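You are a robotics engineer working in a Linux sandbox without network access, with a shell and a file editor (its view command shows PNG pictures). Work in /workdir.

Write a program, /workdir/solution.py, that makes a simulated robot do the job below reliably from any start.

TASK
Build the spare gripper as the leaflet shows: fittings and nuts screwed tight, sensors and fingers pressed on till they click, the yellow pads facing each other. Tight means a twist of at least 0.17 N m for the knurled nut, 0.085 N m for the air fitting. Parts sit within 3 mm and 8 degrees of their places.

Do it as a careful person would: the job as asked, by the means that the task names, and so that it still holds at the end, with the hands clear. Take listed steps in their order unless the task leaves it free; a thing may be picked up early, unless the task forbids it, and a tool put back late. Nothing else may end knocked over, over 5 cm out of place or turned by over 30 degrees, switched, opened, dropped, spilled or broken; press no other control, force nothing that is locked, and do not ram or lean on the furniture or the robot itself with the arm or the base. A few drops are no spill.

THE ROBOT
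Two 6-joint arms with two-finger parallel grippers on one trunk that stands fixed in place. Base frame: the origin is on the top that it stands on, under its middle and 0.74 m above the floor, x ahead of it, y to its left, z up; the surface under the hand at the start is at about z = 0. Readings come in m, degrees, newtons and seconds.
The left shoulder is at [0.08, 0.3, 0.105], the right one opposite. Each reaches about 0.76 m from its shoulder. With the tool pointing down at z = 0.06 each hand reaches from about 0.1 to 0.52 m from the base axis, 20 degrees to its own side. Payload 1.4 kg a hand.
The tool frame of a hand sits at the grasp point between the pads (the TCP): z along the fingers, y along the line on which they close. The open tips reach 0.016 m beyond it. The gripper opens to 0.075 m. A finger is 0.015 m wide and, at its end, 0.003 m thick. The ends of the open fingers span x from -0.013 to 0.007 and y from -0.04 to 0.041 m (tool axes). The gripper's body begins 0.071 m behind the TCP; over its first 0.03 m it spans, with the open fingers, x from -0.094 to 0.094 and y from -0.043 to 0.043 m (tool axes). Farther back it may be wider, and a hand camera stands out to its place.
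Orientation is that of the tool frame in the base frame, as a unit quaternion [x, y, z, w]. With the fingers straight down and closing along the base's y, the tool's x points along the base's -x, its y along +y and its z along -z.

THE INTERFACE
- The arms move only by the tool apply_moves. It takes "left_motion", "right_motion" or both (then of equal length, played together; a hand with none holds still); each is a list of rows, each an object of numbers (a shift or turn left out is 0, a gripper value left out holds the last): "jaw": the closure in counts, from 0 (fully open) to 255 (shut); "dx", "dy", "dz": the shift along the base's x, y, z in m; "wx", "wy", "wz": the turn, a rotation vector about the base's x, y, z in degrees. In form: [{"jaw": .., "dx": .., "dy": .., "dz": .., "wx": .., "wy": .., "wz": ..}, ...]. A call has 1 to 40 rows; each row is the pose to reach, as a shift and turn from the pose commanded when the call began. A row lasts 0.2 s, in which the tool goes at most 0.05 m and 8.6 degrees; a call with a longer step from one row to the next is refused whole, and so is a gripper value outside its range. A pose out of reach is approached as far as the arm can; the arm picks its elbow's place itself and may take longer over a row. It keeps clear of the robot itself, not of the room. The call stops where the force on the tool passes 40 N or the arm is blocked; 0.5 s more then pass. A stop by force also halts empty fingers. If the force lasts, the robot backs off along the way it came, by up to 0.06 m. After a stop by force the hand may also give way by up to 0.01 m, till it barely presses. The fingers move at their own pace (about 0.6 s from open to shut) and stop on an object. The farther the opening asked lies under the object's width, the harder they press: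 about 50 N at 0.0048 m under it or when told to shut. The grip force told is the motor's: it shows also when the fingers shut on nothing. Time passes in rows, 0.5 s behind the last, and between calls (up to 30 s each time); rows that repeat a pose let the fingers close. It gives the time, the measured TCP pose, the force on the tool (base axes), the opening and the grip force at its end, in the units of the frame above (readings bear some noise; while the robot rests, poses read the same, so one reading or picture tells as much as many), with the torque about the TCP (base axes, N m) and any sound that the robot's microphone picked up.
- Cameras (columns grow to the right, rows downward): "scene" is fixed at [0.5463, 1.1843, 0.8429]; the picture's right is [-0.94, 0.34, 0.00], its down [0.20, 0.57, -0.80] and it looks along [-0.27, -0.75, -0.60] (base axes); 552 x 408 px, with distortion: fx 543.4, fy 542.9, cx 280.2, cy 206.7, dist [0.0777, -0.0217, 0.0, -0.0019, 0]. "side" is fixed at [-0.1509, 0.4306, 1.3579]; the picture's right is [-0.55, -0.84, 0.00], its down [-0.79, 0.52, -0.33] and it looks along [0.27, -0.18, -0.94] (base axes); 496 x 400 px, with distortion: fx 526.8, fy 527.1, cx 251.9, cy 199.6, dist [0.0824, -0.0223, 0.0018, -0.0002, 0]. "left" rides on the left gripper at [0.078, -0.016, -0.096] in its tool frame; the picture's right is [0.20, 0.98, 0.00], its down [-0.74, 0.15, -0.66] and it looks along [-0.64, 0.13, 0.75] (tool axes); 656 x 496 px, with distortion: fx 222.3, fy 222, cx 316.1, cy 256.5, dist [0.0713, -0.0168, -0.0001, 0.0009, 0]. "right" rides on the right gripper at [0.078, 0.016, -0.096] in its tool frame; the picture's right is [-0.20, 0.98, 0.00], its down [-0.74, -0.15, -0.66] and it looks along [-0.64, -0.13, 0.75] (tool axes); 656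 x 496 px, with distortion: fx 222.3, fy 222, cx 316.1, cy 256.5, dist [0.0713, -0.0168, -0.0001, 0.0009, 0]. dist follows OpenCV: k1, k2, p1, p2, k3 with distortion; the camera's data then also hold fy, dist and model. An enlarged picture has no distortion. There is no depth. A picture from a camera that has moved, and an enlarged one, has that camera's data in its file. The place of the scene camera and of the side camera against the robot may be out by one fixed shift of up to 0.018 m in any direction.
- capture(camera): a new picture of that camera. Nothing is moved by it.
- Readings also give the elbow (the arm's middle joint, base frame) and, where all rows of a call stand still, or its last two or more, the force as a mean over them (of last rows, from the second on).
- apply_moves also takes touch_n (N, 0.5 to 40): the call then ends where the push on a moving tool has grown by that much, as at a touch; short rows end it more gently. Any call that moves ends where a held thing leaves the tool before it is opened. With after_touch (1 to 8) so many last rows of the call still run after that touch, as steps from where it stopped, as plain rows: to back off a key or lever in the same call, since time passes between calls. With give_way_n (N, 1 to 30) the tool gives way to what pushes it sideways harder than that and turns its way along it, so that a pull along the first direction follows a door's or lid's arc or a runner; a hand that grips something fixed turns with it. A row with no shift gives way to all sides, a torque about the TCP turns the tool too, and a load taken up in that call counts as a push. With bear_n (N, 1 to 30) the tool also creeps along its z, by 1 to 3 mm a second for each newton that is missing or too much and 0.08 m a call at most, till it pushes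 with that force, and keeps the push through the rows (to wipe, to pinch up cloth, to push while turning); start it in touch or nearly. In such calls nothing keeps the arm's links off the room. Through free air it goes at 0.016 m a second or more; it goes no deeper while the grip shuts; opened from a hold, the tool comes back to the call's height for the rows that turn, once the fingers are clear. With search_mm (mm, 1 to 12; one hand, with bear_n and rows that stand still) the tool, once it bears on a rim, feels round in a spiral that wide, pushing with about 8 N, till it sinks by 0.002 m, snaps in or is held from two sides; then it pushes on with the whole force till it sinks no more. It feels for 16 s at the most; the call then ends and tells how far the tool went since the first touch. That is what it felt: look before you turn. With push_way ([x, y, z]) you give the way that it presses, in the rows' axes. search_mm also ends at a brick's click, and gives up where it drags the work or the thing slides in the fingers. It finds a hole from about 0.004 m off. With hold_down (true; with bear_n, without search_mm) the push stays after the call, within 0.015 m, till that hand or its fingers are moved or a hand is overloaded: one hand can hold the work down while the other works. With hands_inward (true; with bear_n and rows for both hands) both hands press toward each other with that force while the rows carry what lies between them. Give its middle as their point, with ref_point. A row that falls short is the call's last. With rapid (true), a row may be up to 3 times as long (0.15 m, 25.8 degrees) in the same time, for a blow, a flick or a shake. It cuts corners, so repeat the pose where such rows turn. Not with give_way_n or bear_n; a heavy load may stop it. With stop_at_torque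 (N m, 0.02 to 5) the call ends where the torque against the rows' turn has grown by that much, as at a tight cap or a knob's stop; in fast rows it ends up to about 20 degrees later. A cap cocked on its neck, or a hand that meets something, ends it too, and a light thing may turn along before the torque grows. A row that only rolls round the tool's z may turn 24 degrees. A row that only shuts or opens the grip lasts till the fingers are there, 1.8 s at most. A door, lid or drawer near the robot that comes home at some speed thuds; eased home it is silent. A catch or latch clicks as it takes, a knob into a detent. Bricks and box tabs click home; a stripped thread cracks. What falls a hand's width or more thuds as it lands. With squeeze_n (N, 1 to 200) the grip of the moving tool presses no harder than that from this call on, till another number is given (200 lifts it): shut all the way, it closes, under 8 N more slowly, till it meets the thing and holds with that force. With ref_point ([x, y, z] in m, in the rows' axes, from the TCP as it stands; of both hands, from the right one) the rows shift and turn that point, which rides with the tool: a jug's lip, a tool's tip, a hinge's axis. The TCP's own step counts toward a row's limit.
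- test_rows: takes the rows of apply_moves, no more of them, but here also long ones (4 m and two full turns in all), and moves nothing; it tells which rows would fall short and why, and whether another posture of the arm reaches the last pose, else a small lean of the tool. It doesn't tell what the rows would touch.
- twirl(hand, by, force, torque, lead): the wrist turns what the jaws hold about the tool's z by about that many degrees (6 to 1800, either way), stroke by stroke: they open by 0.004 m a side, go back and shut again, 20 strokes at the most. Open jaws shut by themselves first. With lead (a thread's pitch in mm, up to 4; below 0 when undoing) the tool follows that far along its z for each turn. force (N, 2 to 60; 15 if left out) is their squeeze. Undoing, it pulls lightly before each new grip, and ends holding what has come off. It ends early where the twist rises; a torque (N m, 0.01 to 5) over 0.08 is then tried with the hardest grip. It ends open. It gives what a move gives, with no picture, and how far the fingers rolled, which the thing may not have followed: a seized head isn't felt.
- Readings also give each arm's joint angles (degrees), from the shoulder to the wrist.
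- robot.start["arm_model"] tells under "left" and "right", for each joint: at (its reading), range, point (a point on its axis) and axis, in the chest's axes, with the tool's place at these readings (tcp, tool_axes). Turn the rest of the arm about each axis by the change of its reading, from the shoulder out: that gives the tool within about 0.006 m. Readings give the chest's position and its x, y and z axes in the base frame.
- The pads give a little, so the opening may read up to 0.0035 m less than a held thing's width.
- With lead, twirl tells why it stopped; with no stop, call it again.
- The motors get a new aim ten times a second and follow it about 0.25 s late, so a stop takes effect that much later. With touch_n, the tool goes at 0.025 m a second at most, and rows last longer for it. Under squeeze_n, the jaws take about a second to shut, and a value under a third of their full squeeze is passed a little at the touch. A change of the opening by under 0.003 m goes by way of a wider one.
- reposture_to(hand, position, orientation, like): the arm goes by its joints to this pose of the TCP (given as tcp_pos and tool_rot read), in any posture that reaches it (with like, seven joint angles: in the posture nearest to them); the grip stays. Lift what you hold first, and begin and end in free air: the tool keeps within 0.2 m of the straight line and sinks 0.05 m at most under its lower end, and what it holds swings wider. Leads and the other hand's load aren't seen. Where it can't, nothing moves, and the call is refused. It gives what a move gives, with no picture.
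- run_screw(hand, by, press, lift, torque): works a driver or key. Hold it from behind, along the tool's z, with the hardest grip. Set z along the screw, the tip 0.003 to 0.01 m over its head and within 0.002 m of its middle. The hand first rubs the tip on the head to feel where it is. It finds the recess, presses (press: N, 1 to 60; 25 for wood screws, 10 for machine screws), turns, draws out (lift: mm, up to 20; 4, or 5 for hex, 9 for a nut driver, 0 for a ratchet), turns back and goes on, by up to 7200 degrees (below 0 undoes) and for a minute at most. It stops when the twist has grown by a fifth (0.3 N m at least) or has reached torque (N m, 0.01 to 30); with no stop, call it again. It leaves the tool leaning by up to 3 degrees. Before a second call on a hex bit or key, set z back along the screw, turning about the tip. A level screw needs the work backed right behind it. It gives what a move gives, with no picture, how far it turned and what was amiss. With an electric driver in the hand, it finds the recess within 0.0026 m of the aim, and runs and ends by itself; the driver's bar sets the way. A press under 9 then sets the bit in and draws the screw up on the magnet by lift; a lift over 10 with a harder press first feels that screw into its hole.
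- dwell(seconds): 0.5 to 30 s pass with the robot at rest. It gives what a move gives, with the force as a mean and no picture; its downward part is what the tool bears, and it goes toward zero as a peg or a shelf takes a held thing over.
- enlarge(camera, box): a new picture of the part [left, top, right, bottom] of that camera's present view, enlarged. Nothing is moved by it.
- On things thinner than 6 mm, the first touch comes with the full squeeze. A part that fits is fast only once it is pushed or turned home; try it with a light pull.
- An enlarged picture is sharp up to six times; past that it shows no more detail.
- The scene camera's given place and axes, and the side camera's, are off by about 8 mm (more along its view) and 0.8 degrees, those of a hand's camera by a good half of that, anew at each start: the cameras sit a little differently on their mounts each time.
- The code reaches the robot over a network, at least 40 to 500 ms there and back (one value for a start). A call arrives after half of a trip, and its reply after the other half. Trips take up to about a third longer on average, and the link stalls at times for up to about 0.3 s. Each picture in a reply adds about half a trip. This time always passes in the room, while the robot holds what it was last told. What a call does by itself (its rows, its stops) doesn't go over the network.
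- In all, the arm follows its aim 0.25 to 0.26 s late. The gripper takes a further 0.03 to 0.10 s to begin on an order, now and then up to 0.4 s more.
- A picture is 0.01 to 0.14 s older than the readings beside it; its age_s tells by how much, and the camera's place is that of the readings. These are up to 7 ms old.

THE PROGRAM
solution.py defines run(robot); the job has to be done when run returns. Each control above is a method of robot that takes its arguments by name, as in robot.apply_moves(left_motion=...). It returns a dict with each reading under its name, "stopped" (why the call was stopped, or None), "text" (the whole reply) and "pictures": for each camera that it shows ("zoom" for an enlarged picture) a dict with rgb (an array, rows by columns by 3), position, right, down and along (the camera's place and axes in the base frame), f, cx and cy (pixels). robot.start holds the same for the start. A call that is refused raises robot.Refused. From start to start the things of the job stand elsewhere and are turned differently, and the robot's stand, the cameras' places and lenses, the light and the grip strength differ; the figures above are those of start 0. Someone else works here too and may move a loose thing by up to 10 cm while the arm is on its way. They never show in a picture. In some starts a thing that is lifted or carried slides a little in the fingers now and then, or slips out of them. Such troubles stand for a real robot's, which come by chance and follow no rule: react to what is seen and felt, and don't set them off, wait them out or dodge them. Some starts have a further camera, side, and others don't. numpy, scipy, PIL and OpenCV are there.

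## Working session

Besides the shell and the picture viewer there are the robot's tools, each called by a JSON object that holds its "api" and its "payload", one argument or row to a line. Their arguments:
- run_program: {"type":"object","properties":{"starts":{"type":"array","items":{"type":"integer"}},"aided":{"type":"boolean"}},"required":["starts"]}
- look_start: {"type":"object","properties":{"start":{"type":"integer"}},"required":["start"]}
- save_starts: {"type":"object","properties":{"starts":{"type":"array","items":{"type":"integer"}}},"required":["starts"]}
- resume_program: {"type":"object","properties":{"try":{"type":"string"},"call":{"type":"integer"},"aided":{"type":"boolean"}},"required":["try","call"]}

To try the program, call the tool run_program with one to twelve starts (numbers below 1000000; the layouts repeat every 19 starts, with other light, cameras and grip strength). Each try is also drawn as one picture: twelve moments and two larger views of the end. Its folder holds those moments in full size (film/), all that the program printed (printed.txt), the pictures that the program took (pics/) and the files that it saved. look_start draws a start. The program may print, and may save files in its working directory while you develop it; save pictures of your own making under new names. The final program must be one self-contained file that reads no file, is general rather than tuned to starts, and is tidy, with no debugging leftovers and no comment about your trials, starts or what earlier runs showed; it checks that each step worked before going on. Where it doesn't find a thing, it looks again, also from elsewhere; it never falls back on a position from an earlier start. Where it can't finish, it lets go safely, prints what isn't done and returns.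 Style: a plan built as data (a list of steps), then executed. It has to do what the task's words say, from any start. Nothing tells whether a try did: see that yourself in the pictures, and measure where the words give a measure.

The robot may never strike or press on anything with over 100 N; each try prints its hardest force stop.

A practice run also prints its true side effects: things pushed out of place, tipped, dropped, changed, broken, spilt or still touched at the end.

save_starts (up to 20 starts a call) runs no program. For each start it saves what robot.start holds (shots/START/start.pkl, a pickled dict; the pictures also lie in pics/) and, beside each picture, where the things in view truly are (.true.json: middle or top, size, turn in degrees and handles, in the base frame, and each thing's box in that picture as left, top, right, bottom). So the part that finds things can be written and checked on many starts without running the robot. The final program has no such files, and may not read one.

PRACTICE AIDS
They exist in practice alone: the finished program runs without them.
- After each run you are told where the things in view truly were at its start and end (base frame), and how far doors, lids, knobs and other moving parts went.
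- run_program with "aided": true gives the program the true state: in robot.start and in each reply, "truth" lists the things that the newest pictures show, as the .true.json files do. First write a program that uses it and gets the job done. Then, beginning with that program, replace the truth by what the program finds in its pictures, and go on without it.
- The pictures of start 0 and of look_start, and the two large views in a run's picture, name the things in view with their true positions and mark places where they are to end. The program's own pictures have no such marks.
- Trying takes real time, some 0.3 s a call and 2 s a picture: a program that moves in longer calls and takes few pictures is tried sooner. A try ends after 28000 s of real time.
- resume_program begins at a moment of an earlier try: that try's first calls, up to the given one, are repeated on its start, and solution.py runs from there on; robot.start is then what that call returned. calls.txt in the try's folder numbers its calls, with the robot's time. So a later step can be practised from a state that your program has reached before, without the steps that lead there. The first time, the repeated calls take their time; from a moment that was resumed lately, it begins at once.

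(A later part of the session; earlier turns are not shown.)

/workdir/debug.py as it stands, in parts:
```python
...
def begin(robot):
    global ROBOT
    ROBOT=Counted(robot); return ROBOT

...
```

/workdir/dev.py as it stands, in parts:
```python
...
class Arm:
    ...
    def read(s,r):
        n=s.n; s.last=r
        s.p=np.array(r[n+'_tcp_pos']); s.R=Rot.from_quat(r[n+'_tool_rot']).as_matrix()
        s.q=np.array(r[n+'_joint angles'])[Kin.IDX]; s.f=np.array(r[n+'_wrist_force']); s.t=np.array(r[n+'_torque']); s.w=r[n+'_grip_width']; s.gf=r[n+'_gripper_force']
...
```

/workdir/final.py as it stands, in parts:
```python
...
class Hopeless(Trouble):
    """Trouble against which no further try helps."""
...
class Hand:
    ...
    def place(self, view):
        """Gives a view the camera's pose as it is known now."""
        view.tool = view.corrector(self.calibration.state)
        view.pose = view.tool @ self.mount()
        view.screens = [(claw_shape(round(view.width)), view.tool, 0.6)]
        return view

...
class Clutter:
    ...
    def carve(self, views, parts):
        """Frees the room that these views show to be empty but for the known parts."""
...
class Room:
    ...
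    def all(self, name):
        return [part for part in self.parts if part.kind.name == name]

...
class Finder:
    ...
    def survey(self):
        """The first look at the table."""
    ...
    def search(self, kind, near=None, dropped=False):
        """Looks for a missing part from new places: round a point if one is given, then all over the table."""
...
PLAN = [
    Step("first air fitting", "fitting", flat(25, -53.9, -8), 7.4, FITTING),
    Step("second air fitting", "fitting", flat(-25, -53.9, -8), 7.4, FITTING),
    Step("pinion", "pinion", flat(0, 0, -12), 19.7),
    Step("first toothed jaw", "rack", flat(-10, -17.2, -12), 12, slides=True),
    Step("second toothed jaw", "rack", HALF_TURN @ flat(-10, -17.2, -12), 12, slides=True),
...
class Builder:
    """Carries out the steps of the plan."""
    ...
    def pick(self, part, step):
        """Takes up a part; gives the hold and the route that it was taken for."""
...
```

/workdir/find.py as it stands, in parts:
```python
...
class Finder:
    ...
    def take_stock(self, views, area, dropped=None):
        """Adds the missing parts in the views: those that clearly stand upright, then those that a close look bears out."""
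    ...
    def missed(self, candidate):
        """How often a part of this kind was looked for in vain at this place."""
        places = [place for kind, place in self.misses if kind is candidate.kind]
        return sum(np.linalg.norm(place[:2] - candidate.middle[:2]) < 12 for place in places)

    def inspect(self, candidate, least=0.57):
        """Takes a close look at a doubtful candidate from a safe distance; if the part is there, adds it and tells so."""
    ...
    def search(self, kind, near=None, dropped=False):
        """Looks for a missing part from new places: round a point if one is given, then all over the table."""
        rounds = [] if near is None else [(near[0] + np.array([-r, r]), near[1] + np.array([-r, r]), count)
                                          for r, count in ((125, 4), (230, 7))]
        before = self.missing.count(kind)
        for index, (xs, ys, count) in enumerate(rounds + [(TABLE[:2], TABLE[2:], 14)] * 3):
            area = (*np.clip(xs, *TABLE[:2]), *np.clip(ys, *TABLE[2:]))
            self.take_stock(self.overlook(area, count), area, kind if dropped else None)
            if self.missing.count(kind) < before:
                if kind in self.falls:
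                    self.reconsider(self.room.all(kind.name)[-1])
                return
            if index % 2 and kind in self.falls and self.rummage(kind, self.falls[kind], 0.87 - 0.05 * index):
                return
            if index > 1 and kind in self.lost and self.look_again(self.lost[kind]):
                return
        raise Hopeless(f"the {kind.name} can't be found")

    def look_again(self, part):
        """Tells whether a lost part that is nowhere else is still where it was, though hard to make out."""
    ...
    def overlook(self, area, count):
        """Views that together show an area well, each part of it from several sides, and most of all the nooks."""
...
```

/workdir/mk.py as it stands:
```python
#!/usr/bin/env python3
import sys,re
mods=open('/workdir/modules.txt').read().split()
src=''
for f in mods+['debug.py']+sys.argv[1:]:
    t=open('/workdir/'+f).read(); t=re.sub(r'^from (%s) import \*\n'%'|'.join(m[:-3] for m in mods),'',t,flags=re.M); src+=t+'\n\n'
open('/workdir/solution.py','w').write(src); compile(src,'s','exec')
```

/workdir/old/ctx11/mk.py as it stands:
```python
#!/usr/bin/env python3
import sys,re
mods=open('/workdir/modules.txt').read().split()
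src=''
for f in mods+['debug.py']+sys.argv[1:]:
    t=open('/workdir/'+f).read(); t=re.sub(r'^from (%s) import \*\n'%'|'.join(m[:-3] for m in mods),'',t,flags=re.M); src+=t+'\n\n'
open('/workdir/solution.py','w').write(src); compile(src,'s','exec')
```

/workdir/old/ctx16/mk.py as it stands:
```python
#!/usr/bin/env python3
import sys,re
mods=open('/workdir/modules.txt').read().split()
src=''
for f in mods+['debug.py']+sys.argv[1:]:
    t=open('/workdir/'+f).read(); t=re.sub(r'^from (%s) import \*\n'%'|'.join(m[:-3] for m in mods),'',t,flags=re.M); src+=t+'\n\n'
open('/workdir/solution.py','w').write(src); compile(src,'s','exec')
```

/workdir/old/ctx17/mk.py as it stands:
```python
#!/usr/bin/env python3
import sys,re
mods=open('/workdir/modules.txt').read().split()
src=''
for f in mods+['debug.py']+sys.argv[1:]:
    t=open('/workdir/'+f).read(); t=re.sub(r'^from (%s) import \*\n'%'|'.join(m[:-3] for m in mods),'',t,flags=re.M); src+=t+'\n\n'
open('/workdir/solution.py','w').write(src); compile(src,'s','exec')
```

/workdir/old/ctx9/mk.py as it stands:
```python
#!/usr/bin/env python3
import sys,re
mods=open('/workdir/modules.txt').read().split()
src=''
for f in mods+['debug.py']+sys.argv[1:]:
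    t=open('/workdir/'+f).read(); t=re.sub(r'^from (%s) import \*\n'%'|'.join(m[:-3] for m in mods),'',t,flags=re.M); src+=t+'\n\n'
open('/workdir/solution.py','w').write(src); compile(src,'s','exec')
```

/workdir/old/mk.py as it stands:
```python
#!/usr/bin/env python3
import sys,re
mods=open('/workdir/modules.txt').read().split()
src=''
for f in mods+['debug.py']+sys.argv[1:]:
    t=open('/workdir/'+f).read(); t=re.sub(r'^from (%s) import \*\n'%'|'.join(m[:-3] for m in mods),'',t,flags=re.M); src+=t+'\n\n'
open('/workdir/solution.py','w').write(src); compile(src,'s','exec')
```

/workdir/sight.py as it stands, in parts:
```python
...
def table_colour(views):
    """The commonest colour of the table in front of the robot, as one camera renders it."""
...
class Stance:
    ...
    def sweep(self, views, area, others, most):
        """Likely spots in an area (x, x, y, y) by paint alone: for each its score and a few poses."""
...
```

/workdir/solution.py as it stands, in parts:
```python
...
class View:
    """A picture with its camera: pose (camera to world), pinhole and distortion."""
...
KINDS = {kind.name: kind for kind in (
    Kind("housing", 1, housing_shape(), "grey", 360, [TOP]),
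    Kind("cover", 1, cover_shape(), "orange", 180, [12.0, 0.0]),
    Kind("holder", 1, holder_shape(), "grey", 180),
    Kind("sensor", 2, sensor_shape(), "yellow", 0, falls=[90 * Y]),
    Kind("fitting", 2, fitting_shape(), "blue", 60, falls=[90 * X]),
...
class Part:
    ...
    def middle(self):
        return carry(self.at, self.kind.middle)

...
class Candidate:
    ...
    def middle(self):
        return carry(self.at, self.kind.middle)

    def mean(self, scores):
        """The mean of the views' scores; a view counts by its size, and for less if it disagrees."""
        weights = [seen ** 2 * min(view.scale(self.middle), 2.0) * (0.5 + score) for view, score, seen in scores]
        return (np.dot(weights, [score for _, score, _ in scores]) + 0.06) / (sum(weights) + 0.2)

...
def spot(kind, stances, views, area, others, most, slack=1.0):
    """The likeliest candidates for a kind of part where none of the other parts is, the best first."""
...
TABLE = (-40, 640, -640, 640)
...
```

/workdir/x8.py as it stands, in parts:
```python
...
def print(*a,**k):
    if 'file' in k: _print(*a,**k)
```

View /workdir/v/a.png

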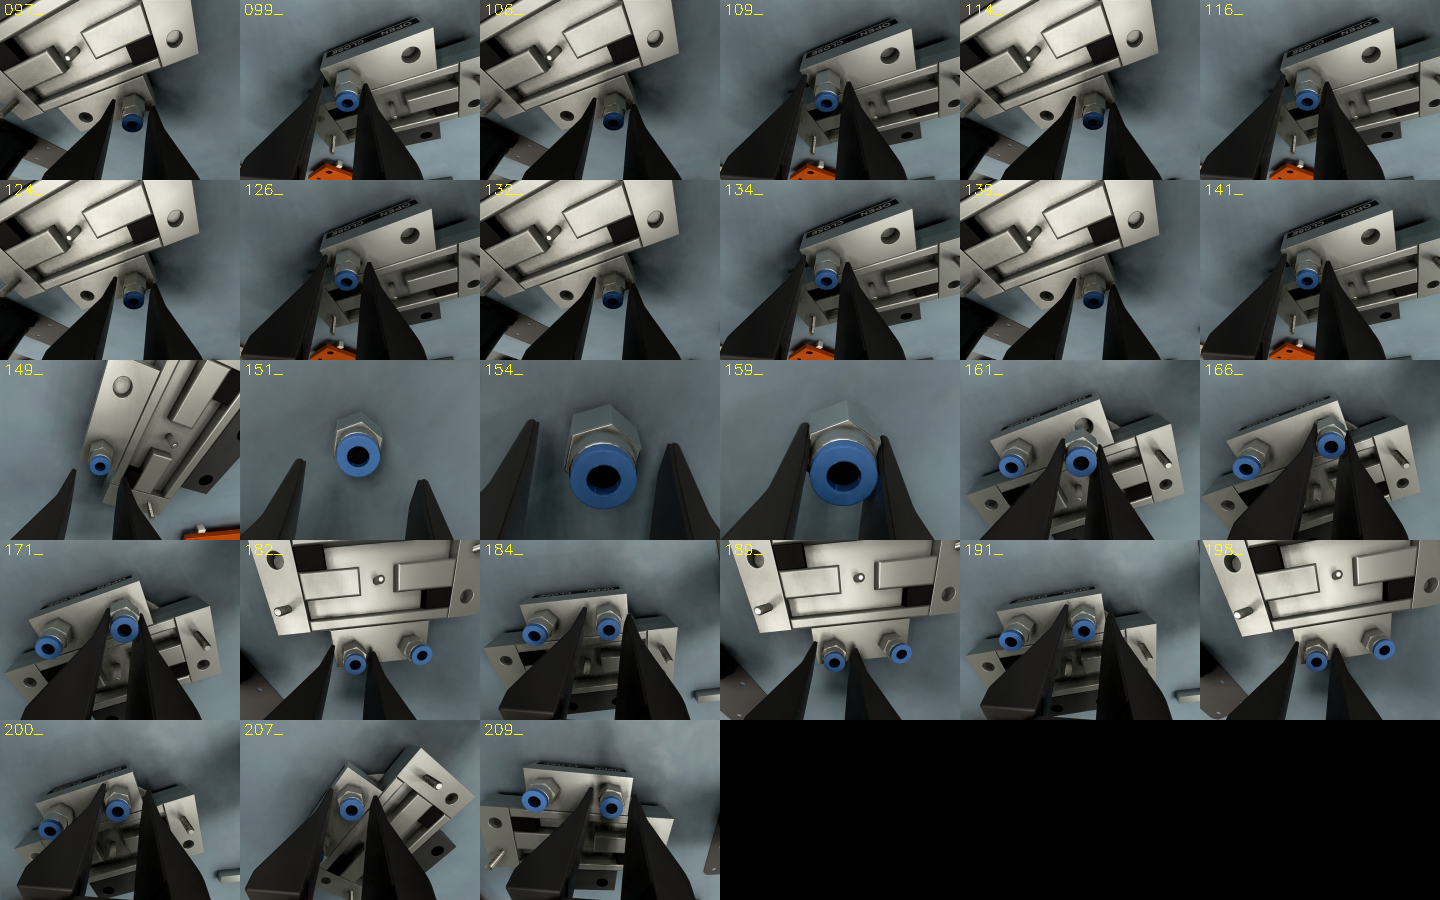

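```bash
cd /workdir && cat > y2.py <<'EOF'
import json,cv2,numpy as np,glob,types
from solution import *
run='053_start394'; P=np.array([86,38,14.])
def load(n):
    f=f'runs/{run}/pics/{n:03d}_zoom.'; j=json.load(open(f+'json')); j['rgb']=cv2.imread(f+'png')[...,::-1].copy(); v=View(j); v.screens=[]; v.n=n; return v
ns=sorted(int(f.split('/')[-1][:3]) for f in glob.glob(f'runs/{run}/pics/*_zoom.png'))
L=types.SimpleNamespace(table=table_colour([load(n) for n in ns[2:9]])); R=types.SimpleNamespace(table=table_colour([load(n) for n in ns[11:18]]))
k=KINDS['dowel']
for n,h in((13,L),(36,R),(408,R),(449,R),(453,R),(456,L),(489,R)):
    v=load(n); v.hand=h; area=(40,130,-10,90)
    sp=k.stances[0].sweep([v],area,[],3)
    print(n,[(round(float(s),2),p[0][:2,3].round().tolist()) for s,p in sp],[(c.middle[:2].round().tolist(),round(c.worth,2),round(c.sightings[0].match,2),np.round(c.sightings[0].likeness,2).tolist()) for c in spot(k,k.stances[:1],[v],area,[],3)])
vs=[]
for n in ns:
    if 402<=n<=433: v=load(n); v.hand=R if n<=408 else L; vs.append(v)
print([(round(float(s),2),p[0][:2,3].round().tolist()) for s,p in k.stances[0].sweep(vs,TABLE,[],40)])
print([(n,round(load(n).focal[0])) for n in ns if n>398 and load(n).focal[0]>400])
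EOF
OMP_NUM_THREADS=1 timeout 60 python3 y2.py; grep -n "def overlay" -A12 sight.py | cut -d- -f2-; grep -n "class Paints" -A45 sight.py | cut -d- -f2-
```

```text
13 [(0.52, [82.0, 14.0]), (0.45, [112.0, -10.0])] [([83.0, 16.0], np.float64(0.63), 0.69, [0.66, 1.0]), ([111.0, -3.0], np.float64(0.4), 0.59, [0.3, 1.0])]
36 [] []
408 [(0.45, [124.0, 86.0]), (0.3, [82.0, 70.0])] [([122.0, 82.0], np.float64(0.35), 0.45, [0.29, 1.0])]
449 [] []
453 [(0.48, [78.0, 62.0]), (0.44, [122.0, 80.0])] [([80.0, 52.0], np.float64(0.63), 0.69, [0.63, 1.0]), ([120.0, 81.0], np.float64(0.21), 0.38, [0.1, 1.0])]
456 [(0.54, [80.0, 14.0]), (0.27, [40.0, -10.0]), (0.23, [130.0, 2.0])] [([79.0, 14.0], np.float64(0.57), 0.69, [0.55, 1.0]), ([40.0, -1.0], np.float64(0.18), 0.29, [0.07, 1.0])]
489 [(0.39, [90.0, 70.0]), (0.34, [40.0, 78.0]), (0.32, [42.0, 28.0])] [([89.0, 64.0], np.float64(0.54), 0.67, [0.5, 1.0]), ([37.0, 68.0], np.float64(0.33), 0.54, [0.21, 1.0]), ([36.0, 37.0], np.float64(0.33), 0.47, [0.24, 1.0])]
[(0.49, [70.0, 412.0]), (0.45, [124.0, 86.0]), (0.44, [40.0, 212.0]), (0.43, [462.0, 272.0]), (0.43, [270.0, 228.0]), (0.43, [316.0, 170.0]), (0.43, [-14.0, -16.0]), (0.43, [478.0, 256.0]), (0.41, [358.0, 220.0]), (0.4, [460.0, 256.0]), (0.4, [482.0, 272.0]), (0.4, [232.0, 270.0]), (0.4, [574.0, -166.0]), (0.4, [264.0, -152.0]), (0.39, [342.0, 268.0]), (0.39, [340.0, 248.0]), (0.39, [18.0, -284.0]), (0.39, [588.0, 338.0]), (0.39, [46.0, 412.0]), (0.39, [266.0, 216.0]), (0.38, [572.0, 84.0]), (0.38, [542.0, 194.0]), (0.38, [568.0, 324.0]), (0.38, [552.0, -170.0]), (0.38, [90.0, 388.0]), (0.38, [462.0, 282.0]), (0.38, [334.0, 200.0]), (0.38, [42.0, 394.0]), (0.38, [-4.0, -14.0]), (0.37, [76.0, -226.0]), (0.37, [342.0, -154.0]), (0.37, [356.0, 208.0]), (0.37, [562.0, -168.0]), (0.37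, [524.0, 192.0]), (0.37, [576.0, 194.0]), (0.37, [560.0, -142.0]), (0.37, [542.0, -134.0]), (0.36, [608.0, 72.0]), (0.36, [622.0, 60.0]), (0.36, [520.0, 254.0])]
[(431, 963), (433, 1079), (436, 1366), (439, 1184), (441, 1275), (476, 999), (479, 951), (509, 929), (511, 979), (514, 902), (516, 976)]
113:def overlay(views, coats, others, grid, size, levels):
    """For some levels, maps of some paints outside the other parts: their mean share in the views, and the share they agree on.

    grid takes a map's cells to x and y.
    """
    totals = np.zeros((len(levels), size[1], size[0], 3), np.float32)
    columns, rows = (np.arange(count, dtype=np.float32) for count in size)
    for view in views:
        known = np.zeros(view.rgb.shape[:2], np.uint8)
        for part in others:
            silhouette(view, part.shape, part.at, known)
        free = (view.paints.free & ~grown(known, 2)).astype(np.float32)
        share = cv2.blur(sum(map(view.paints.share, coats)), (2, 2))
63:class Paints:
    """For each pixel of a view, how likely it shows each paint."""

    def __init__(self, view, table):
        red, green, blue = cv2.split((chroma(view.rgb) - table).astype(np.float32))
        self.free = ~grown(silhouette(view, *view.screens[0][:2]), 4) if view.screens else np.ones(red.shape, bool)
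        weight = np.exp(-0.5 * (red ** 2 + blue ** 2) / 0.04 ** 2 - 0.5 * (green / 0.6) ** 2) * self.free
        smooth = lambda image: cv2.blur(cv2.blur(image.astype(np.float32), (41, 41)), (41, 41))
        green = green - smooth(weight * green) / (smooth(weight) + 0.01)
        odds = {name: np.exp(-0.5 * sum(((tone - m) / s) ** 2 for tone, m, s in zip((green, red, blue), mean, spread)))
                / np.prod(spread) ** 0.8 for name, (mean, spread) in PAINTS.items()}
        total = sum(odds.values()) + 0.1
        self.shares = {coat: (255 * sum(odds[name] for name in names) / total).astype(np.uint8) for coat, names in COATS.items()}
        glare = np.clip((view.rgb.min(2) - 205.0) * 8, 0, 255).astype(np.uint8)
        self.shares["steel"] = np.maximum(self.shares["grey"], glare)

    def share(self, coat, window=np.s_[:]):
        return self.shares[coat][window].astype(np.float32) / 255


def likeness(view, shape, at, screens=()):
    """How well a shape's paints fill its outline, with bare table around (0 to 1), and how much of it is in view."""
    corners, eye = carry(at, shape.corners()), view.pose[:3, 3]
    if ((corners - eye) @ view.pose[:3, 2]).min() < 30:
        return 0.0, 0.0
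    coats = {coat: i + 1 for i, coat in enumerate(sorted({coat for _, _, coat in shape.solids} | {"chrome"}))}
    margin, pixels = int(np.clip(4 * view.scale(at[:3, 3]), 4, 18)), view.project(corners)
    low, high = pixels.min(0) - margin, pixels.max(0) + margin
    (left, top), (right, bottom) = np.clip([low, high + 1], 0, view.rgb.shape[1::-1]).astype(int)
    if min(right - left, bottom - top) < margin:
        return 0.0, 0.0
    window = np.s_[top:bottom, left:right]
    labels, free = silhouette(view, shape, at, values=coats)[window], view.paints.free[window]
    rim = grown(labels, margin) & ~grown(labels, margin / 2)
    for other, where, _ in screens:
        outside = ~grown(silhouette(view, other, where)[window], 2)
        rim &= outside
        hidden = other.hides(carry(inv(where), eye), carry(inv(where), corners))
        if hidden.any():
            free = free & (outside | hull(pixels[~hidden] - (left, top), free.shape))
    owns = {coat: (labels == label) & free for coat, label in coats.items() if coat != "chrome"}
    fills = [(view.paints.share(coat, window)[own].mean(), own.sum() ** 0.7) for coat, own in owns.items() if own.any()]
    if not fills:
        return 0.0, 0.0
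    shares, weights = np.array(fills).T
    around = (view.paints.share("bare", window)[rim & free].sum() + 10) / ((rim & free).sum() + 20)
```

```bash
cd /workdir && python3 - <<'EOF'
t=open('find.py').read()
t=t.replace('''                return
        raise Hopeless(f"the {kind.name} can't be found")
''','''                return
            if index >= len(rounds) and self.follow_glimpses(kind, views):
                return
        raise Hopeless(f"the {kind.name} can't be found")

    def follow_glimpses(self, kind, views):
        """Inspects what single views suggest, as views may disagree on a thin part's place; tells whether it was found."""
        found = [c for view in views for c in spot(kind, kind.stances[:1], [view.hand.place(view)], TABLE, self.room.parts, 6)]
        promise = lambda candidate: candidate.worth - 0.15 * self.missed(candidate)
        for _ in range(4):
            best = max(found, key=promise, default=None)
            if best and promise(best) > 0.45 and self.inspect(best):
                return True
''')
t=t.replace('''            self.take_stock(self.overlook(area, count), area, kind if dropped else None)
''','''            views = self.overlook(area, count)
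            self.take_stock(views, area, kind if dropped else None)
''')
open('find.py','w').write(t)
EOF
cat main.py; grep -n "class Builder" -A42 work.py | cut -d- -f2-; head -12 x15.py
```

```text
from work import *


def run(robot):
    builder, steps = Builder(robot), list(PLAN)
    try:
        builder.finder.survey()
        while steps:
            builder.carry_out(steps[0])
            steps.pop(0)
    except (Trouble, ValueError, IndexError) as trouble:
        print(f"Giving up: {trouble}.")
    builder.withdraw()
    print("Not done: " + ", ".join(step.name for step in steps) if steps else "The gripper is built.")
85:class Builder:
    """Carries out the steps of the plan."""

    def __init__(self, robot):
        self.room = Room(robot)
        self.finder = Finder(self.room)
        self.step, self.seat = None, None

    def see(self, hand, part, span, anew=False):
        """Looks at a resting part from close by and corrects its pose; anew, also which way round and up it is."""
        view = hand.look(part.middle, 1.6 * part.kind.reach + 3 * span)
        screens = neighbours(part.kind, part.at, self.room.parts)
        sighting = (seek(view, part.shape, part.at, LEANING, span / 2, screens, by="match") if part.odd else
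                    seek(view, part.shape, part.at, RESTING, span, screens, part.kind.spins(part.stance) if anew else (0,)))
        for stance in part.kind.inverses(part.stance) if anew else ():
            other = seek(view, part.shape, flat(*sighting.at[:2, 3], 0, 0) @ stance.rest, RESTING, 8, screens, by="match")
            sunk = abs(sighting.at[2, 3] - part.at[2, 3]) - abs(other.at[2, 3] - stance.rest[2, 3])
            say("inverse", round(other.match, 2), round(other.match - sighting.match + 0.04 * sunk, 2))
            if other.match > max(sighting.match + 0.15 - 0.04 * sunk, 0.45):
                part.put(other.at, stance)
                sighting = other
        note("see", view, part.shape, sighting.at, sighting.match)
        say("see", part.kind.name, gap(sighting.at, part.at), round(sighting.match, 2), round(sighting.worth, 2))
        if sighting.match + 0.3 * sighting.worth < 0.48:
            raise Lost(part)
        if part.odd:
            part.put(sighting.at, part.kind.odd_stance(sighting.at), (0, 0, 0))
        else:
            part.put(pose(part.at[:3, 3], sighting.at[:3, :3]), part.stance, (5, 5, 20))
            part.learn(sighting, np.inf)

    def see_housing(self, hand, guess, site, span, size=160, stir=1.5):
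        """The housing's pose as this hand's camera sees it now, and the view; stir is how far it may have been pushed."""
        housing = self.room.housing
        view = hand.look(carry(guess, 0.7 * site[:3, 3] * (1, 1, 0)), size)
        screens = [(hand.hold.part.shape, hand.hold.at, 1.5)] if hand.hold else []
        sighting = seek(view, housing.shape, guess, (3, 3, 3, 1, 1, 3), span, screens, by="match")
        if sighting.match < 0.5:
            sighting = seek(view, housing.shape, guess, (3, 3, 3, 1, 1, 3), 14, screens, (0, -6, 6, -12, 12), "match")
        note("housing", view, housing.shape, sighting.at, sighting.match)
        say("housing", gap(sighting.at, guess), round(sighting.match, 2))
        if sighting.match < 0.35:
            raise Lost(housing)
def verdict(robot,steps):
    robot.capture(camera='scene')
    print('VERDICT',' '.join(f"{s.kind[:3]}{truth_of(s).split(' H ')[0][4:].replace(' yaw ','y').replace(' tilt ','t').replace(' ',',')}" for s in steps))
FAULT={}
_check=Builder.check
def check(self,hand,step,housing):
    if FAULT.get('doubt'):
        FAULT['doubt']=False; say('INJECT doubt'); self.seat.doubts+=1; self.seat.height=0.0
        raise Trouble('injected doubt')
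    return _check(self,hand,step,housing)
Builder.check=check
def run(robot):
```

```bash
cd /workdir && cat > x17.py <<'EOF'
def run(robot):
    robot=begin(robot); B=Builder(robot); F=B.finder; room=B.room
    F.survey(); print('missing after survey',[k.name for k in F.missing])
    for p in room.all('dowel'):
        if p.middle[0]<150: room.parts.remove(p); F.missing.append(p.kind)
    F.take_stock=lambda views,area,dropped=None: room.clutter.carve([v.hand.place(v) for v in views],room.parts)
    F.search(KINDS['dowel']); part=room.all('dowel')[-1]; print('dowel',part.middle.round())
    step=B.step=PLAN[6]; hold,route=B.pick(part,step); print('picked',step.name)
EOF
./mk.py x17.py
```

```text
(no output)
```

{"api": "run_program", "payload": {
  "starts": [394],
  "aided": true
}}

```text
start 394: the program ran to its end; ended at 221 s after 108 calls; force stops 0; side effects: gr dowel0 is still touched; picture: runs/054_start394/film.png
truly, at the start (base frame, m): gripper housing middle [0.287, 0.223, 0.03], turned -96.0 degrees; pinion middle [0.408, -0.032, 0.013], turned 31.0 degrees; gripper cover middle [0.269, 0.44, 0.016], turned -68.0 degrees; toothed jaw middle [0.36, 0.069, 0.018], turned 11.0 degrees; dowel pin middle [0.086, 0.038, 0.014], turned -41.0 degrees; toothed jaw middle [0.144, 0.136, 0.018], turned -98.0 degrees; dowel pin middle [0.417, 0.211, 0.014], turned -122.0 degrees; gripper finger middle [-0.003, 0.42, 0.034], turned 105.0 degrees; knurled nut middle [0.246, 0.065, 0.009], turned 128.0 degrees; air fitting middle [0.128, -0.01, 0.018], turned 13.0 degrees; jaw sensor middle [0.365, -0.218, 0.024], turned -9.0 degrees; gripper finger middle [0.134, 0.542, 0.034], turned 94.0 degrees; knurled nut middle [0.058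, 0.159, 0.009], turned -67.0 degrees; air fitting middle [0.201, 0.069, 0.018], turned 8.0 degrees; jaw sensor middle [0.12, 0.037, 0.024], turned -155.0 degrees; cover rest middle [0.269, 0.44, 0.006], turned -68.0 degrees
truly, at the end (base frame, m): gripper housing middle [0.287, 0.223, 0.03], turned -96.0 degrees; pinion middle [0.408, -0.032, 0.013], turned 31.0 degrees; gripper cover middle [0.269, 0.44, 0.016], turned -68.0 degrees; toothed jaw middle [0.36, 0.069, 0.018], turned 11.0 degrees; dowel pin middle [0.086, 0.038, 0.04], turned -41.0 degrees; toothed jaw middle [0.144, 0.136, 0.018], turned -98.0 degrees; dowel pin middle [0.417, 0.211, 0.014], turned -122.0 degrees; gripper finger middle [-0.003, 0.42, 0.034], turned 105.0 degrees; knurled nut middle [0.246, 0.065, 0.009], turned 128.0 degrees; air fitting middle [0.128, -0.01, 0.018], turned 13.0 degrees; jaw sensor middle [0.365, -0.218, 0.024], turned -9.0 degrees; gripper finger middle [0.134, 0.542, 0.034], turned 94.0 degrees; knurled nut middle [0.058, 0.159, 0.009], turned -67.0 degrees; air fitting middle [0.201, 0.069, 0.018], turned 8.0 degrees; jaw sensor middle [0.12, 0.037, 0.024], turned -155.0 degrees; pin holder middle [0.303, -0.07, 0.013], turned -90.0 degrees
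missing after survey ['dowel']
dowel [84. 40. 14.]
picked second dowel pin
```

```bash
cd /workdir && cp old/ctx17/final_053.py solution.py; grep -v "travel" runs/054_start394/log.txt | cut -c1-170 | tail -42
```

```text
[38 48s] found holder 0 [303.95 -70.17  13.  ] 90 0.74 
[38 48s] found cover 0 [268.48 440.87  16.  ] 112 0.68 true [ 0.5 -0.9] yaw -68.0 tilt 0
[38 48s] found housing 0 [287.15 223.48  34.97] -96 0.68 true [-0.2 -0.5] yaw -96.0 tilt 0
[38 48s] found pinion 0 [408.03 -32.61  13.  ] 0 0.71 true [-0.   0.6] yaw 31.0 tilt 0
[38 48s] found nut 0 [246.05  64.47   8.9 ] 0 0.69 true [-0.1  0.5] yaw 128.0 tilt 0
[38 48s] found fitting 0 [201.15  69.11  18.65] 4 0.63 true [-0.1 -0.1] yaw 8.0 tilt 0
[38 48s] found fitting 0 [127.9   -9.65  18.65] 12 0.61 true [ 0.1 -0.4] yaw 13.0 tilt 0
[38 48s] found finger 0 [134.68 540.24  34.  ] 110 0.76 true [-0.7  1.8] yaw 94.0 tilt 0
[38 48s] found sensor 0 [ 364.81 -219.66   23.75] 0 0.65 true [0.2 1.7] yaw -9.0 tilt 0
[38 48s] found sensor 0 [119.57  36.57  23.75] 0 0.6 true [0.4 0.4] yaw -155.0 tilt 0
[38 48s] found rack 0 [144.02 136.3   18.  ] -98 0.7 true [-0.  -0.3] yaw -98.0 tilt 0
[38 48s] found rack 0 [359.9   67.82  18.  ] 11 0.69 true [0.1 1.2] yaw 11.0 tilt 0
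[40 64s] inspect nut 0 (56, 158) -> 0 [ 56.81 161.45  11.8 ] proof 0.84 true [ 1.2 -2.4] yaw -67.0 tilt 0
[40 64s] found nut 0 [ 56.88 161.84   8.9 ] -2 0.84 true [ 1.1 -2.8] yaw -67.0 tilt 0
[43 74s] inspect finger 0 (181, 652) -> 0 [192.46 657.8   33.88] proof 0.48 true [ -58.5 -115.8] yaw 94.0 tilt 0
[45 82s] inspect finger 0 (184, 656) -> 0 [184.3  651.36  31.4 ] proof 0.43 true [ -50.3 -109.4] yaw 94.0 tilt 0
[47 86s] inspect finger 0 (185, 643) -> 0 [181.6  666.89  37.06] proof 0.45 true [ -47.6 -124.9] yaw 94.0 tilt 0
[49 91s] inspect finger 0 (0, 420) -> 0 [ -6.82 419.5   31.79] proof 0.86 true [3.8 0.5] yaw 105.0 tilt 0
[49 91s] found finger 0 [ -5.09 419.35  34.  ] 104 0.86 true [2.1 0.6] yaw 105.0 tilt 0
[51 99s] inspect dowel 0 (416, 211) -> 0 [416.95 211.62  13.73] proof 0.69 true [ 0.1 -0.6] yaw -122.0 tilt 0
[51 99s] found dowel 0 [416.37 211.58  14.  ] 0 0.69 true [ 0.6 -0.6] yaw -122.0 tilt 0
[53 104s] inspect dowel 0 (88, 207) -> 1 [ 84.88 210.95   9.19] proof 0.38 true [   1.1 -173. ] yaw -41.0 tilt 0
[56 113s] inspect dowel 1 (92, -261) -> 1 [  91.77 -254.96    5.14] proof 0.28 true [ -5.8 293. ] yaw -41.0 tilt 0
[59 121s] inspect dowel 1 (92, 249) -> 0 [ 85.87 243.81  14.76] proof 0.29 true [   0.1 -205.8] yaw -41.0 tilt 0
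[61 124s] inspect dowel 0 (90, 260) -> 0 [ 90.98 245.94  12.9 ] proof 0.28 true [  -5.  -207.9] yaw -41.0 tilt 0
[63 129s] inspect dowel 0 (541, 223) -> 0 [522.32 226.08  12.54] proof 0.17 true [-105.3  -15.1] yaw -122.0 tilt 0
[96 205s] inspect dowel 0 (85, 40) -> 0 [84.7  39.78 17.23] proof 0.72 true [ 1.3 -1.8] yaw -41.0 tilt 0
[96 205s] found dowel 0 [84.12 40.36 14.  ] 0 0.72 true [ 1.9 -2.4] yaw -41.0 tilt 0
[98 214s] STOP left left hand out of reach, approached as far as the arm can: row 15 (row 15: the arm would meet the robot's body; short by 0.006 m and 0.0 degrees)
[99 214s] see dowel [ 1.44 -4.6  -1.41 -0.43 -0.38 -0.13] 0.52 0.61
[99 214s] route left 4.9 lean 0 None
[99 214s] eased [0. 0. 0. 0. 0. 0.]
[103 217s] see dowel [ 0.44 -0.85 -0.57 -1.11 -0.58 -0.38] 0.69 0.4
[104 218s] at grasp [ 0.21 -0.37 -0.86  0.12 -0.23 -0.39] true [0.6 0.8] yaw -41.0 tilt 0
[105 219s] gripped p [85.21 37.91 33.69] lag [-0.5 -0.5  0.1] f [-0.8 -0.8  1.3] tq [ 0.03  0.   -0.03] w 8.4 g 59 
[108 221s] held 0.42 news [-1.54  0.54 -1.35 -0.52 -2.04  0.01] surprise 7.2 taken [-1.83  0.5  -0.36  0.02 -1.    0.04]
```

```bash
cd /workdir && ./fin.py | tail -2 && cp solution.py old/ctx17/final_055.py && diff old/ctx17/final_053.py solution.py
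```

```text
undefined set()
2498 lines; long: []
1650c1650,1651
<             self.take_stock(self.overlook(area, count), area, kind if dropped else None)
---
>             views = self.overlook(area, count)
>             self.take_stock(views, area, kind if dropped else None)
1658a1660,1661
>             if index >= len(rounds) and self.follow_glimpses(kind, views):
>                 return
1659a1663,1671
> 
>     def follow_glimpses(self, kind, views):
>         """Inspects what single views suggest, as views may disagree on a thin part's place; tells whether it was found."""
>         found = [c for view in views for c in spot(kind, kind.stances[:1], [view.hand.place(view)], TABLE, self.room.parts, 6)]
>         promise = lambda candidate: candidate.worth - 0.15 * self.missed(candidate)
>         for _ in range(4):
>             best = max(found, key=promise, default=None)
>             if best and promise(best) > 0.45 and self.inspect(best):
>                 return True
```

{"api": "run_program", "payload": {
  "starts": [396,397,398,399]
}}

```text
start 396: the program ran to its end; ended at 1186 s after 862 calls; force stops 0; side effects: none; picture: runs/055_start396/film.png
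truly, at the start (base frame, m): gripper housing middle [0.332, 0.068, 0.03], turned -91.0 degrees; pinion middle [0.548, -0.272, 0.013], turned 22.0 degrees; gripper cover middle [0.371, 0.346, 0.016], turned -80.0 degrees; toothed jaw middle [0.227, 0.364, 0.018], turned -24.0 degrees; dowel pin middle [0.439, 0.173, 0.014], turned 156.0 degrees; toothed jaw middle [0.458, 0.329, 0.018], turned 74.0 degrees; dowel pin middle [0.475, -0.033, 0.014], turned 62.0 degrees; gripper finger middle [0.156, 0.427, 0.034], turned 24.0 degrees; knurled nut middle [0.215, 0.066, 0.009], turned -110.0 degrees; air fitting middle [0.179, -0.168, 0.018], turned -14.0 degrees; jaw sensor middle [0.156, 0.086, 0.024], turned 164.0 degrees; gripper finger middle [0.175, 0.182, 0.034], turned 170.0 degrees; knurled nut middle [0.305, -0.195, 0.009], turned -124.0 degrees; air fitting middle [0.388, -0.053, 0.018], turned -93.0 degrees; jaw sensor middle [0.363, -0.288, 0.024], turned -109.0 degrees; cover rest middle [0.371, 0.346, 0.006], turned -80.0 degrees
truly, at the end (base frame, m): gripper housing middle [0.333, 0.068, 0.03], turned -91.0 degrees; pinion middle [0.335, 0.067, 0.039], turned 39.0 degrees; gripper cover middle [0.336, 0.068, 0.042], turned -91.0 degrees; toothed jaw middle [0.318, 0.078, 0.044], turned -91.0 degrees; dowel pin middle [0.316, -0.003, 0.04], turned 109.0 degrees; toothed jaw middle [0.353, 0.057, 0.044], turned 89.0 degrees; dowel pin middle [0.354, 0.138, 0.04], turned 13.0 degrees; gripper finger middle [0.328, 0.102, 0.082], turned -91.0 degrees; knurled nut middle [0.348, -0.004, 0.055], turned -52.0 degrees; air fitting middle [0.281, 0.093, 0.048], turned -41.0 degrees; jaw sensor middle [0.387, 0.042, 0.044], turned 102.0 degrees; gripper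 finger middle [0.343, 0.033, 0.082], turned 89.0 degrees; knurled nut middle [0.322, 0.139, 0.055], turned -60.0 degrees; air fitting middle [0.281, 0.043, 0.048], turned -42.0 degrees; jaw sensor middle [0.387, 0.092, 0.044], turned 57.0 degrees; cover rest middle [0.371, 0.346, 0.006], turned -80.0 degrees
The gripper is built.

start 397: the program ran to its end; ended at 1205 s after 907 calls; force stops 0; side effects: none; picture: runs/055_start397/film.png
truly, at the start (base frame, m): gripper housing middle [0.243, 0.215, 0.03], turned 93.0 degrees; pinion middle [0.302, -0.009, 0.013], turned 154.0 degrees; gripper cover middle [0.368, 0.345, 0.016], turned -90.0 degrees; toothed jaw middle [0.223, 0.102, 0.018], turned -3.0 degrees; dowel pin middle [0.176, 0.04, 0.014], turned -103.0 degrees; toothed jaw middle [0.197, 0.379, 0.018], turned 180.0 degrees; dowel pin middle [0.341, -0.005, 0.014], turned 61.0 degrees; gripper finger middle [0.203, 0.509, 0.034], turned 67.0 degrees; knurled nut middle [0.498, -0.13, 0.009], turned -159.0 degrees; air fitting middle [0.448, -0.151, 0.018], turned -155.0 degrees; jaw sensor middle [0.22, -0.072, 0.024], turned 4.0 degrees; gripper finger middle [0.151, 0.411, 0.01], turned -6.0 degrees; knurled nut middle [0.349, 0.072, 0.009], turned -101.0 degrees; air fitting middle [0.409, 0.076, 0.018], turned 95.0 degrees; jaw sensor middle [0.183, -0.201, 0.024], turned 145.0 degrees; cover rest middle [0.368, 0.345, 0.006], turned -90.0 degrees
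truly, at the end (base frame, m): gripper housing middle [0.242, 0.216, 0.03], turned 94.0 degrees; pinion middle [0.239, 0.216, 0.039], turned 142.0 degrees; gripper cover middle [0.24, 0.215, 0.042], turned -86.0 degrees; toothed jaw middle [0.258, 0.206, 0.044], turned 94.0 degrees; dowel pin middle [0.226, 0.143, 0.04], turned -129.0 degrees; toothed jaw middle [0.222, 0.225, 0.044], turned -86.0 degrees; dowel pin middle [0.253, 0.288, 0.04], turned 109.0 degrees; gripper finger middle [0.25, 0.181, 0.082], turned 94.0 degrees; knurled nut middle [0.258, 0.146, 0.055], turned -163.0 degrees; air fitting middle [0.295, 0.194, 0.048], turned -140.0 degrees; jaw sensor middle [0.186, 0.237, 0.044], turned 69.0 degrees; gripper finger middle [0.23, 0.25, 0.082], turned -86.0 degrees; knurled nut middle [0.221, 0.286, 0.055], turned -61.0 degrees; air fitting middle [0.292, 0.244, 0.048], turned 173.0 degrees; jaw sensor middle [0.19, 0.187, 0.044], turned 42.0 degrees; cover rest middle [0.369, 0.345, 0.006], turned -90.0 degrees
cover: the cover has left the fingers
second knurled nut: the nut isn't where it was
second knurled nut: the nut isn't where it was
The gripper is built.

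start 398: the program ran to its end; ended at 1222 s after 857 calls; force stops 0; side effects: none; picture: runs/055_start398/film.png
truly, at the start (base frame, m): gripper housing middle [0.367, 0.09, 0.03], turned -179.0 degrees; pinion middle [0.484, -0.121, 0.013], turned 1.0 degrees; gripper cover middle [0.467, 0.35, 0.016], turned -80.0 degrees; toothed jaw middle [0.365, 0.328, 0.018], turned 76.0 degrees; dowel pin middle [0.345, -0.201, 0.014], turned 32.0 degrees; toothed jaw middle [0.265, 0.346, 0.018], turned 170.0 degrees; dowel pin middle [0.519, -0.074, 0.014], turned -158.0 degrees; gripper finger middle [0.208, 0.203, 0.034], turned -88.0 degrees; knurled nut middle [0.352, -0.316, 0.009], turned 180.0 degrees; air fitting middle [0.319, -0.246, 0.018], turned 85.0 degrees; jaw sensor middle [0.306, -0.105, 0.024], turned -134.0 degrees; gripper finger middle [0.203, 0.453, 0.034], turned -83.0 degrees; knurled nut middle [0.367, -0.042, 0.009], turned -92.0 degrees; air fitting middle [0.32, -0.16, 0.018], turned 27.0 degrees; jaw sensor middle [0.142, 0.042, 0.024], turned -46.0 degrees; cover rest middle [0.467, 0.35, 0.006], turned -80.0 degrees
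truly, at the end (base frame, m): gripper housing middle [0.366, 0.093, 0.03], turned -178.0 degrees; pinion middle [0.366, 0.09, 0.039], turned -12.0 degrees; gripper cover middle [0.366, 0.09, 0.042], turned 2.0 degrees; toothed jaw middle [0.356, 0.073, 0.044], turned 2.0 degrees; dowel pin middle [0.438, 0.075, 0.04], turned 80.0 degrees; toothed jaw middle [0.375, 0.108, 0.044], turned -178.0 degrees; dowel pin middle [0.294, 0.106, 0.04], turned -127.0 degrees; gripper finger middle [0.331, 0.081, 0.082], turned 3.0 degrees; knurled nut middle [0.437, 0.107, 0.055], turned -47.0 degrees; air fitting middle [0.339, 0.143, 0.048], turned 157.0 degrees; jaw sensor middle [0.343, 0.037, 0.044], turned 167.0 degrees; gripper finger middle [0.4, 0.099, 0.082], turned -178.0 degrees; knurled nut middle [0.296, 0.074, 0.055], turned -157.0 degrees; air fitting middle [0.389, 0.145, 0.048], turned 110.0 degrees; jaw sensor middle [0.393, 0.039, 0.044], turned -106.0 degrees; pin holder middle [0.403, -0.17, 0.013], turned -90.0 degrees
second knurled nut: the nut isn't where it was
The gripper is built.

start 399: the program ran to its end; ended at 1338 s after 911 calls; force stops 0; side effects: none; picture: runs/055_start399/film.png
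truly, at the start (base frame, m): gripper housing middle [0.363, 0.182, 0.03], turned -91.0 degrees; pinion middle [0.295, 0.058, 0.013], turned 160.0 degrees; gripper cover middle [0.439, 0.409, 0.016], turned -98.0 degrees; toothed jaw middle [0.187, 0.452, 0.018], turned -20.0 degrees; dowel pin middle [0.23, -0.189, 0.014], turned 55.0 degrees; toothed jaw middle [0.483, 0.263, 0.018], turned -89.0 degrees; dowel pin middle [0.2, -0.091, 0.014], turned 20.0 degrees; gripper finger middle [0.429, 0.571, 0.034], turned -34.0 degrees; knurled nut middle [0.298, -0.066, 0.009], turned 117.0 degrees; air fitting middle [0.251, 0.104, 0.018], turned -146.0 degrees; jaw sensor middle [0.501, 0.181, 0.024], turned 33.0 degrees; gripper finger middle [0.34, 0.368, 0.034], turned 63.0 degrees; knurled nut middle [0.226, 0.21, 0.009], turned 99.0 degrees; air fitting middle [0.526, -0.066, 0.018], turned 160.0 degrees; jaw sensor middle [0.386, 0.047, 0.024], turned 122.0 degrees; cover rest middle [0.439, 0.409, 0.006], turned -98.0 degrees
truly, at the end (base frame, m): gripper housing middle [0.362, 0.181, 0.03], turned -91.0 degrees; pinion middle [0.365, 0.181, 0.039], turned 113.0 degrees; gripper cover middle [0.364, 0.181, 0.042], turned 89.0 degrees; toothed jaw middle [0.347, 0.191, 0.044], turned -91.0 degrees; dowel pin middle [0.383, 0.252, 0.04], turned 10.0 degrees; toothed jaw middle [0.382, 0.171, 0.044], turned 89.0 degrees; dowel pin middle [0.346, 0.11, 0.04], turned 48.0 degrees; gripper finger middle [0.372, 0.147, 0.082], turned 89.0 degrees; knurled nut middle [0.378, 0.11, 0.055], turned 105.0 degrees; air fitting middle [0.31, 0.157, 0.048], turned -134.0 degrees; jaw sensor middle [0.417, 0.206, 0.044], turned 107.0 degrees; gripper finger middle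 [0.357, 0.215, 0.082], turned -91.0 degrees; knurled nut middle [0.351, 0.252, 0.055], turned -169.0 degrees; air fitting middle [0.311, 0.207, 0.048], turned -70.0 degrees; jaw sensor middle [0.416, 0.156, 0.044], turned 151.0 degrees; cover rest middle [0.439, 0.409, 0.006], turned -98.0 degrees
The gripper is built.
```

```bash
cd /workdir && cmp solution.py runs/055_start399/solution.py && echo same && python3 - <<'EOF'
import numpy as np
D={
396:((336,68,-91),dict(rack=[(318,78),(353,57)],finger=[(328,102),(343,33)],ref=[(316,-3),(354,138),(348,-4),(322,139),(281,93),(281,43),(387,42),(387,92)])),
397:((240,215,94),dict(rack=[(258,206),(222,225)],finger=[(250,181),(230,250)],ref=[(226,143),(253,288),(258,146),(221,286),(295,194),(292,244),(186,237),(190,187)])),
398:((366,90,-178),dict(rack=[(356,73),(375,108)],finger=[(331,81),(400,99)],ref=[(438,75),(294,106),(437,107),(296,74),(339,143),(389,145),(343,37),(393,39)])),
399:((364,181,-91),dict(rack=[(347,191),(382,171)],finger=[(372,147),(357,215)],ref=[(383,252),(346,110),(378,110),(351,252),(310,157),(311,207),(417,206),(416,156)]))}
N=dict(rack=(10,17.2),finger=(34.7,7.9))
for s,((x,y,a),P) in D.items():
    c=np.mean(P['ref'],0); r=np.radians(a); R=np.array([[np.cos(r),np.sin(r)],[-np.sin(r),np.cos(r)]])
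    print(s,{k:[round(float(np.linalg.norm(np.abs(R@(np.array(p)-c))-N[k])),1) for p in P[k]] for k in N},'cover',round(float(np.linalg.norm(np.array([x,y])-c)),1))
EOF
grep -n "open(\|pickle\|truth\|debug\|say(\|note(" solution.py; grep -n "^import\|^from" solution.py; python3 - <<'EOF'
import cv2,glob,numpy as np
ims=[]
for r in [f'053_start{n}' for n in (390,391,392,393,395)]+[f'055_start{n}' for n in range(396,400)]:
    f=max(glob.glob(f'/workdir/runs/{r}/pics/*_zoom.png'),key=lambda f:int(f.split('/')[-1].split('_')[0]))
    im=cv2.resize(cv2.imread(f),(420,315),interpolation=cv2.INTER_AREA); cv2.putText(im,r[-3:],(3,18),0,0.7,(0,255,255),2); ims.append(im)
cv2.imwrite('/workdir/v/ends.png',np.vstack([np.hstack(ims[i:i+3]) for i in (0,3,6)]))
EOF
```

```text
same
396 {'rack': [0.6, 1.5], 'finger': [0.9, 1.3]} cover 1.6
397 {'rack': [0.8, 0.7], 'finger': [0.7, 0.4]} cover 0.6
398 {'rack': [0.8, 0.6], 'finger': [1.0, 1.0]} cover 0.8
399 {'rack': [0.5, 1.0], 'finger': [0.9, 1.1]} cover 0.2
7:from collections import namedtuple
8:from contextlib import suppress
9:from functools import cached_property, lru_cache
10:from operator import attrgetter
11:from typing import NamedTuple
13:import cv2
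14:import numpy as np
15:from scipy.spatial import ConvexHull
16:from scipy.spatial.transform import Rotation
```

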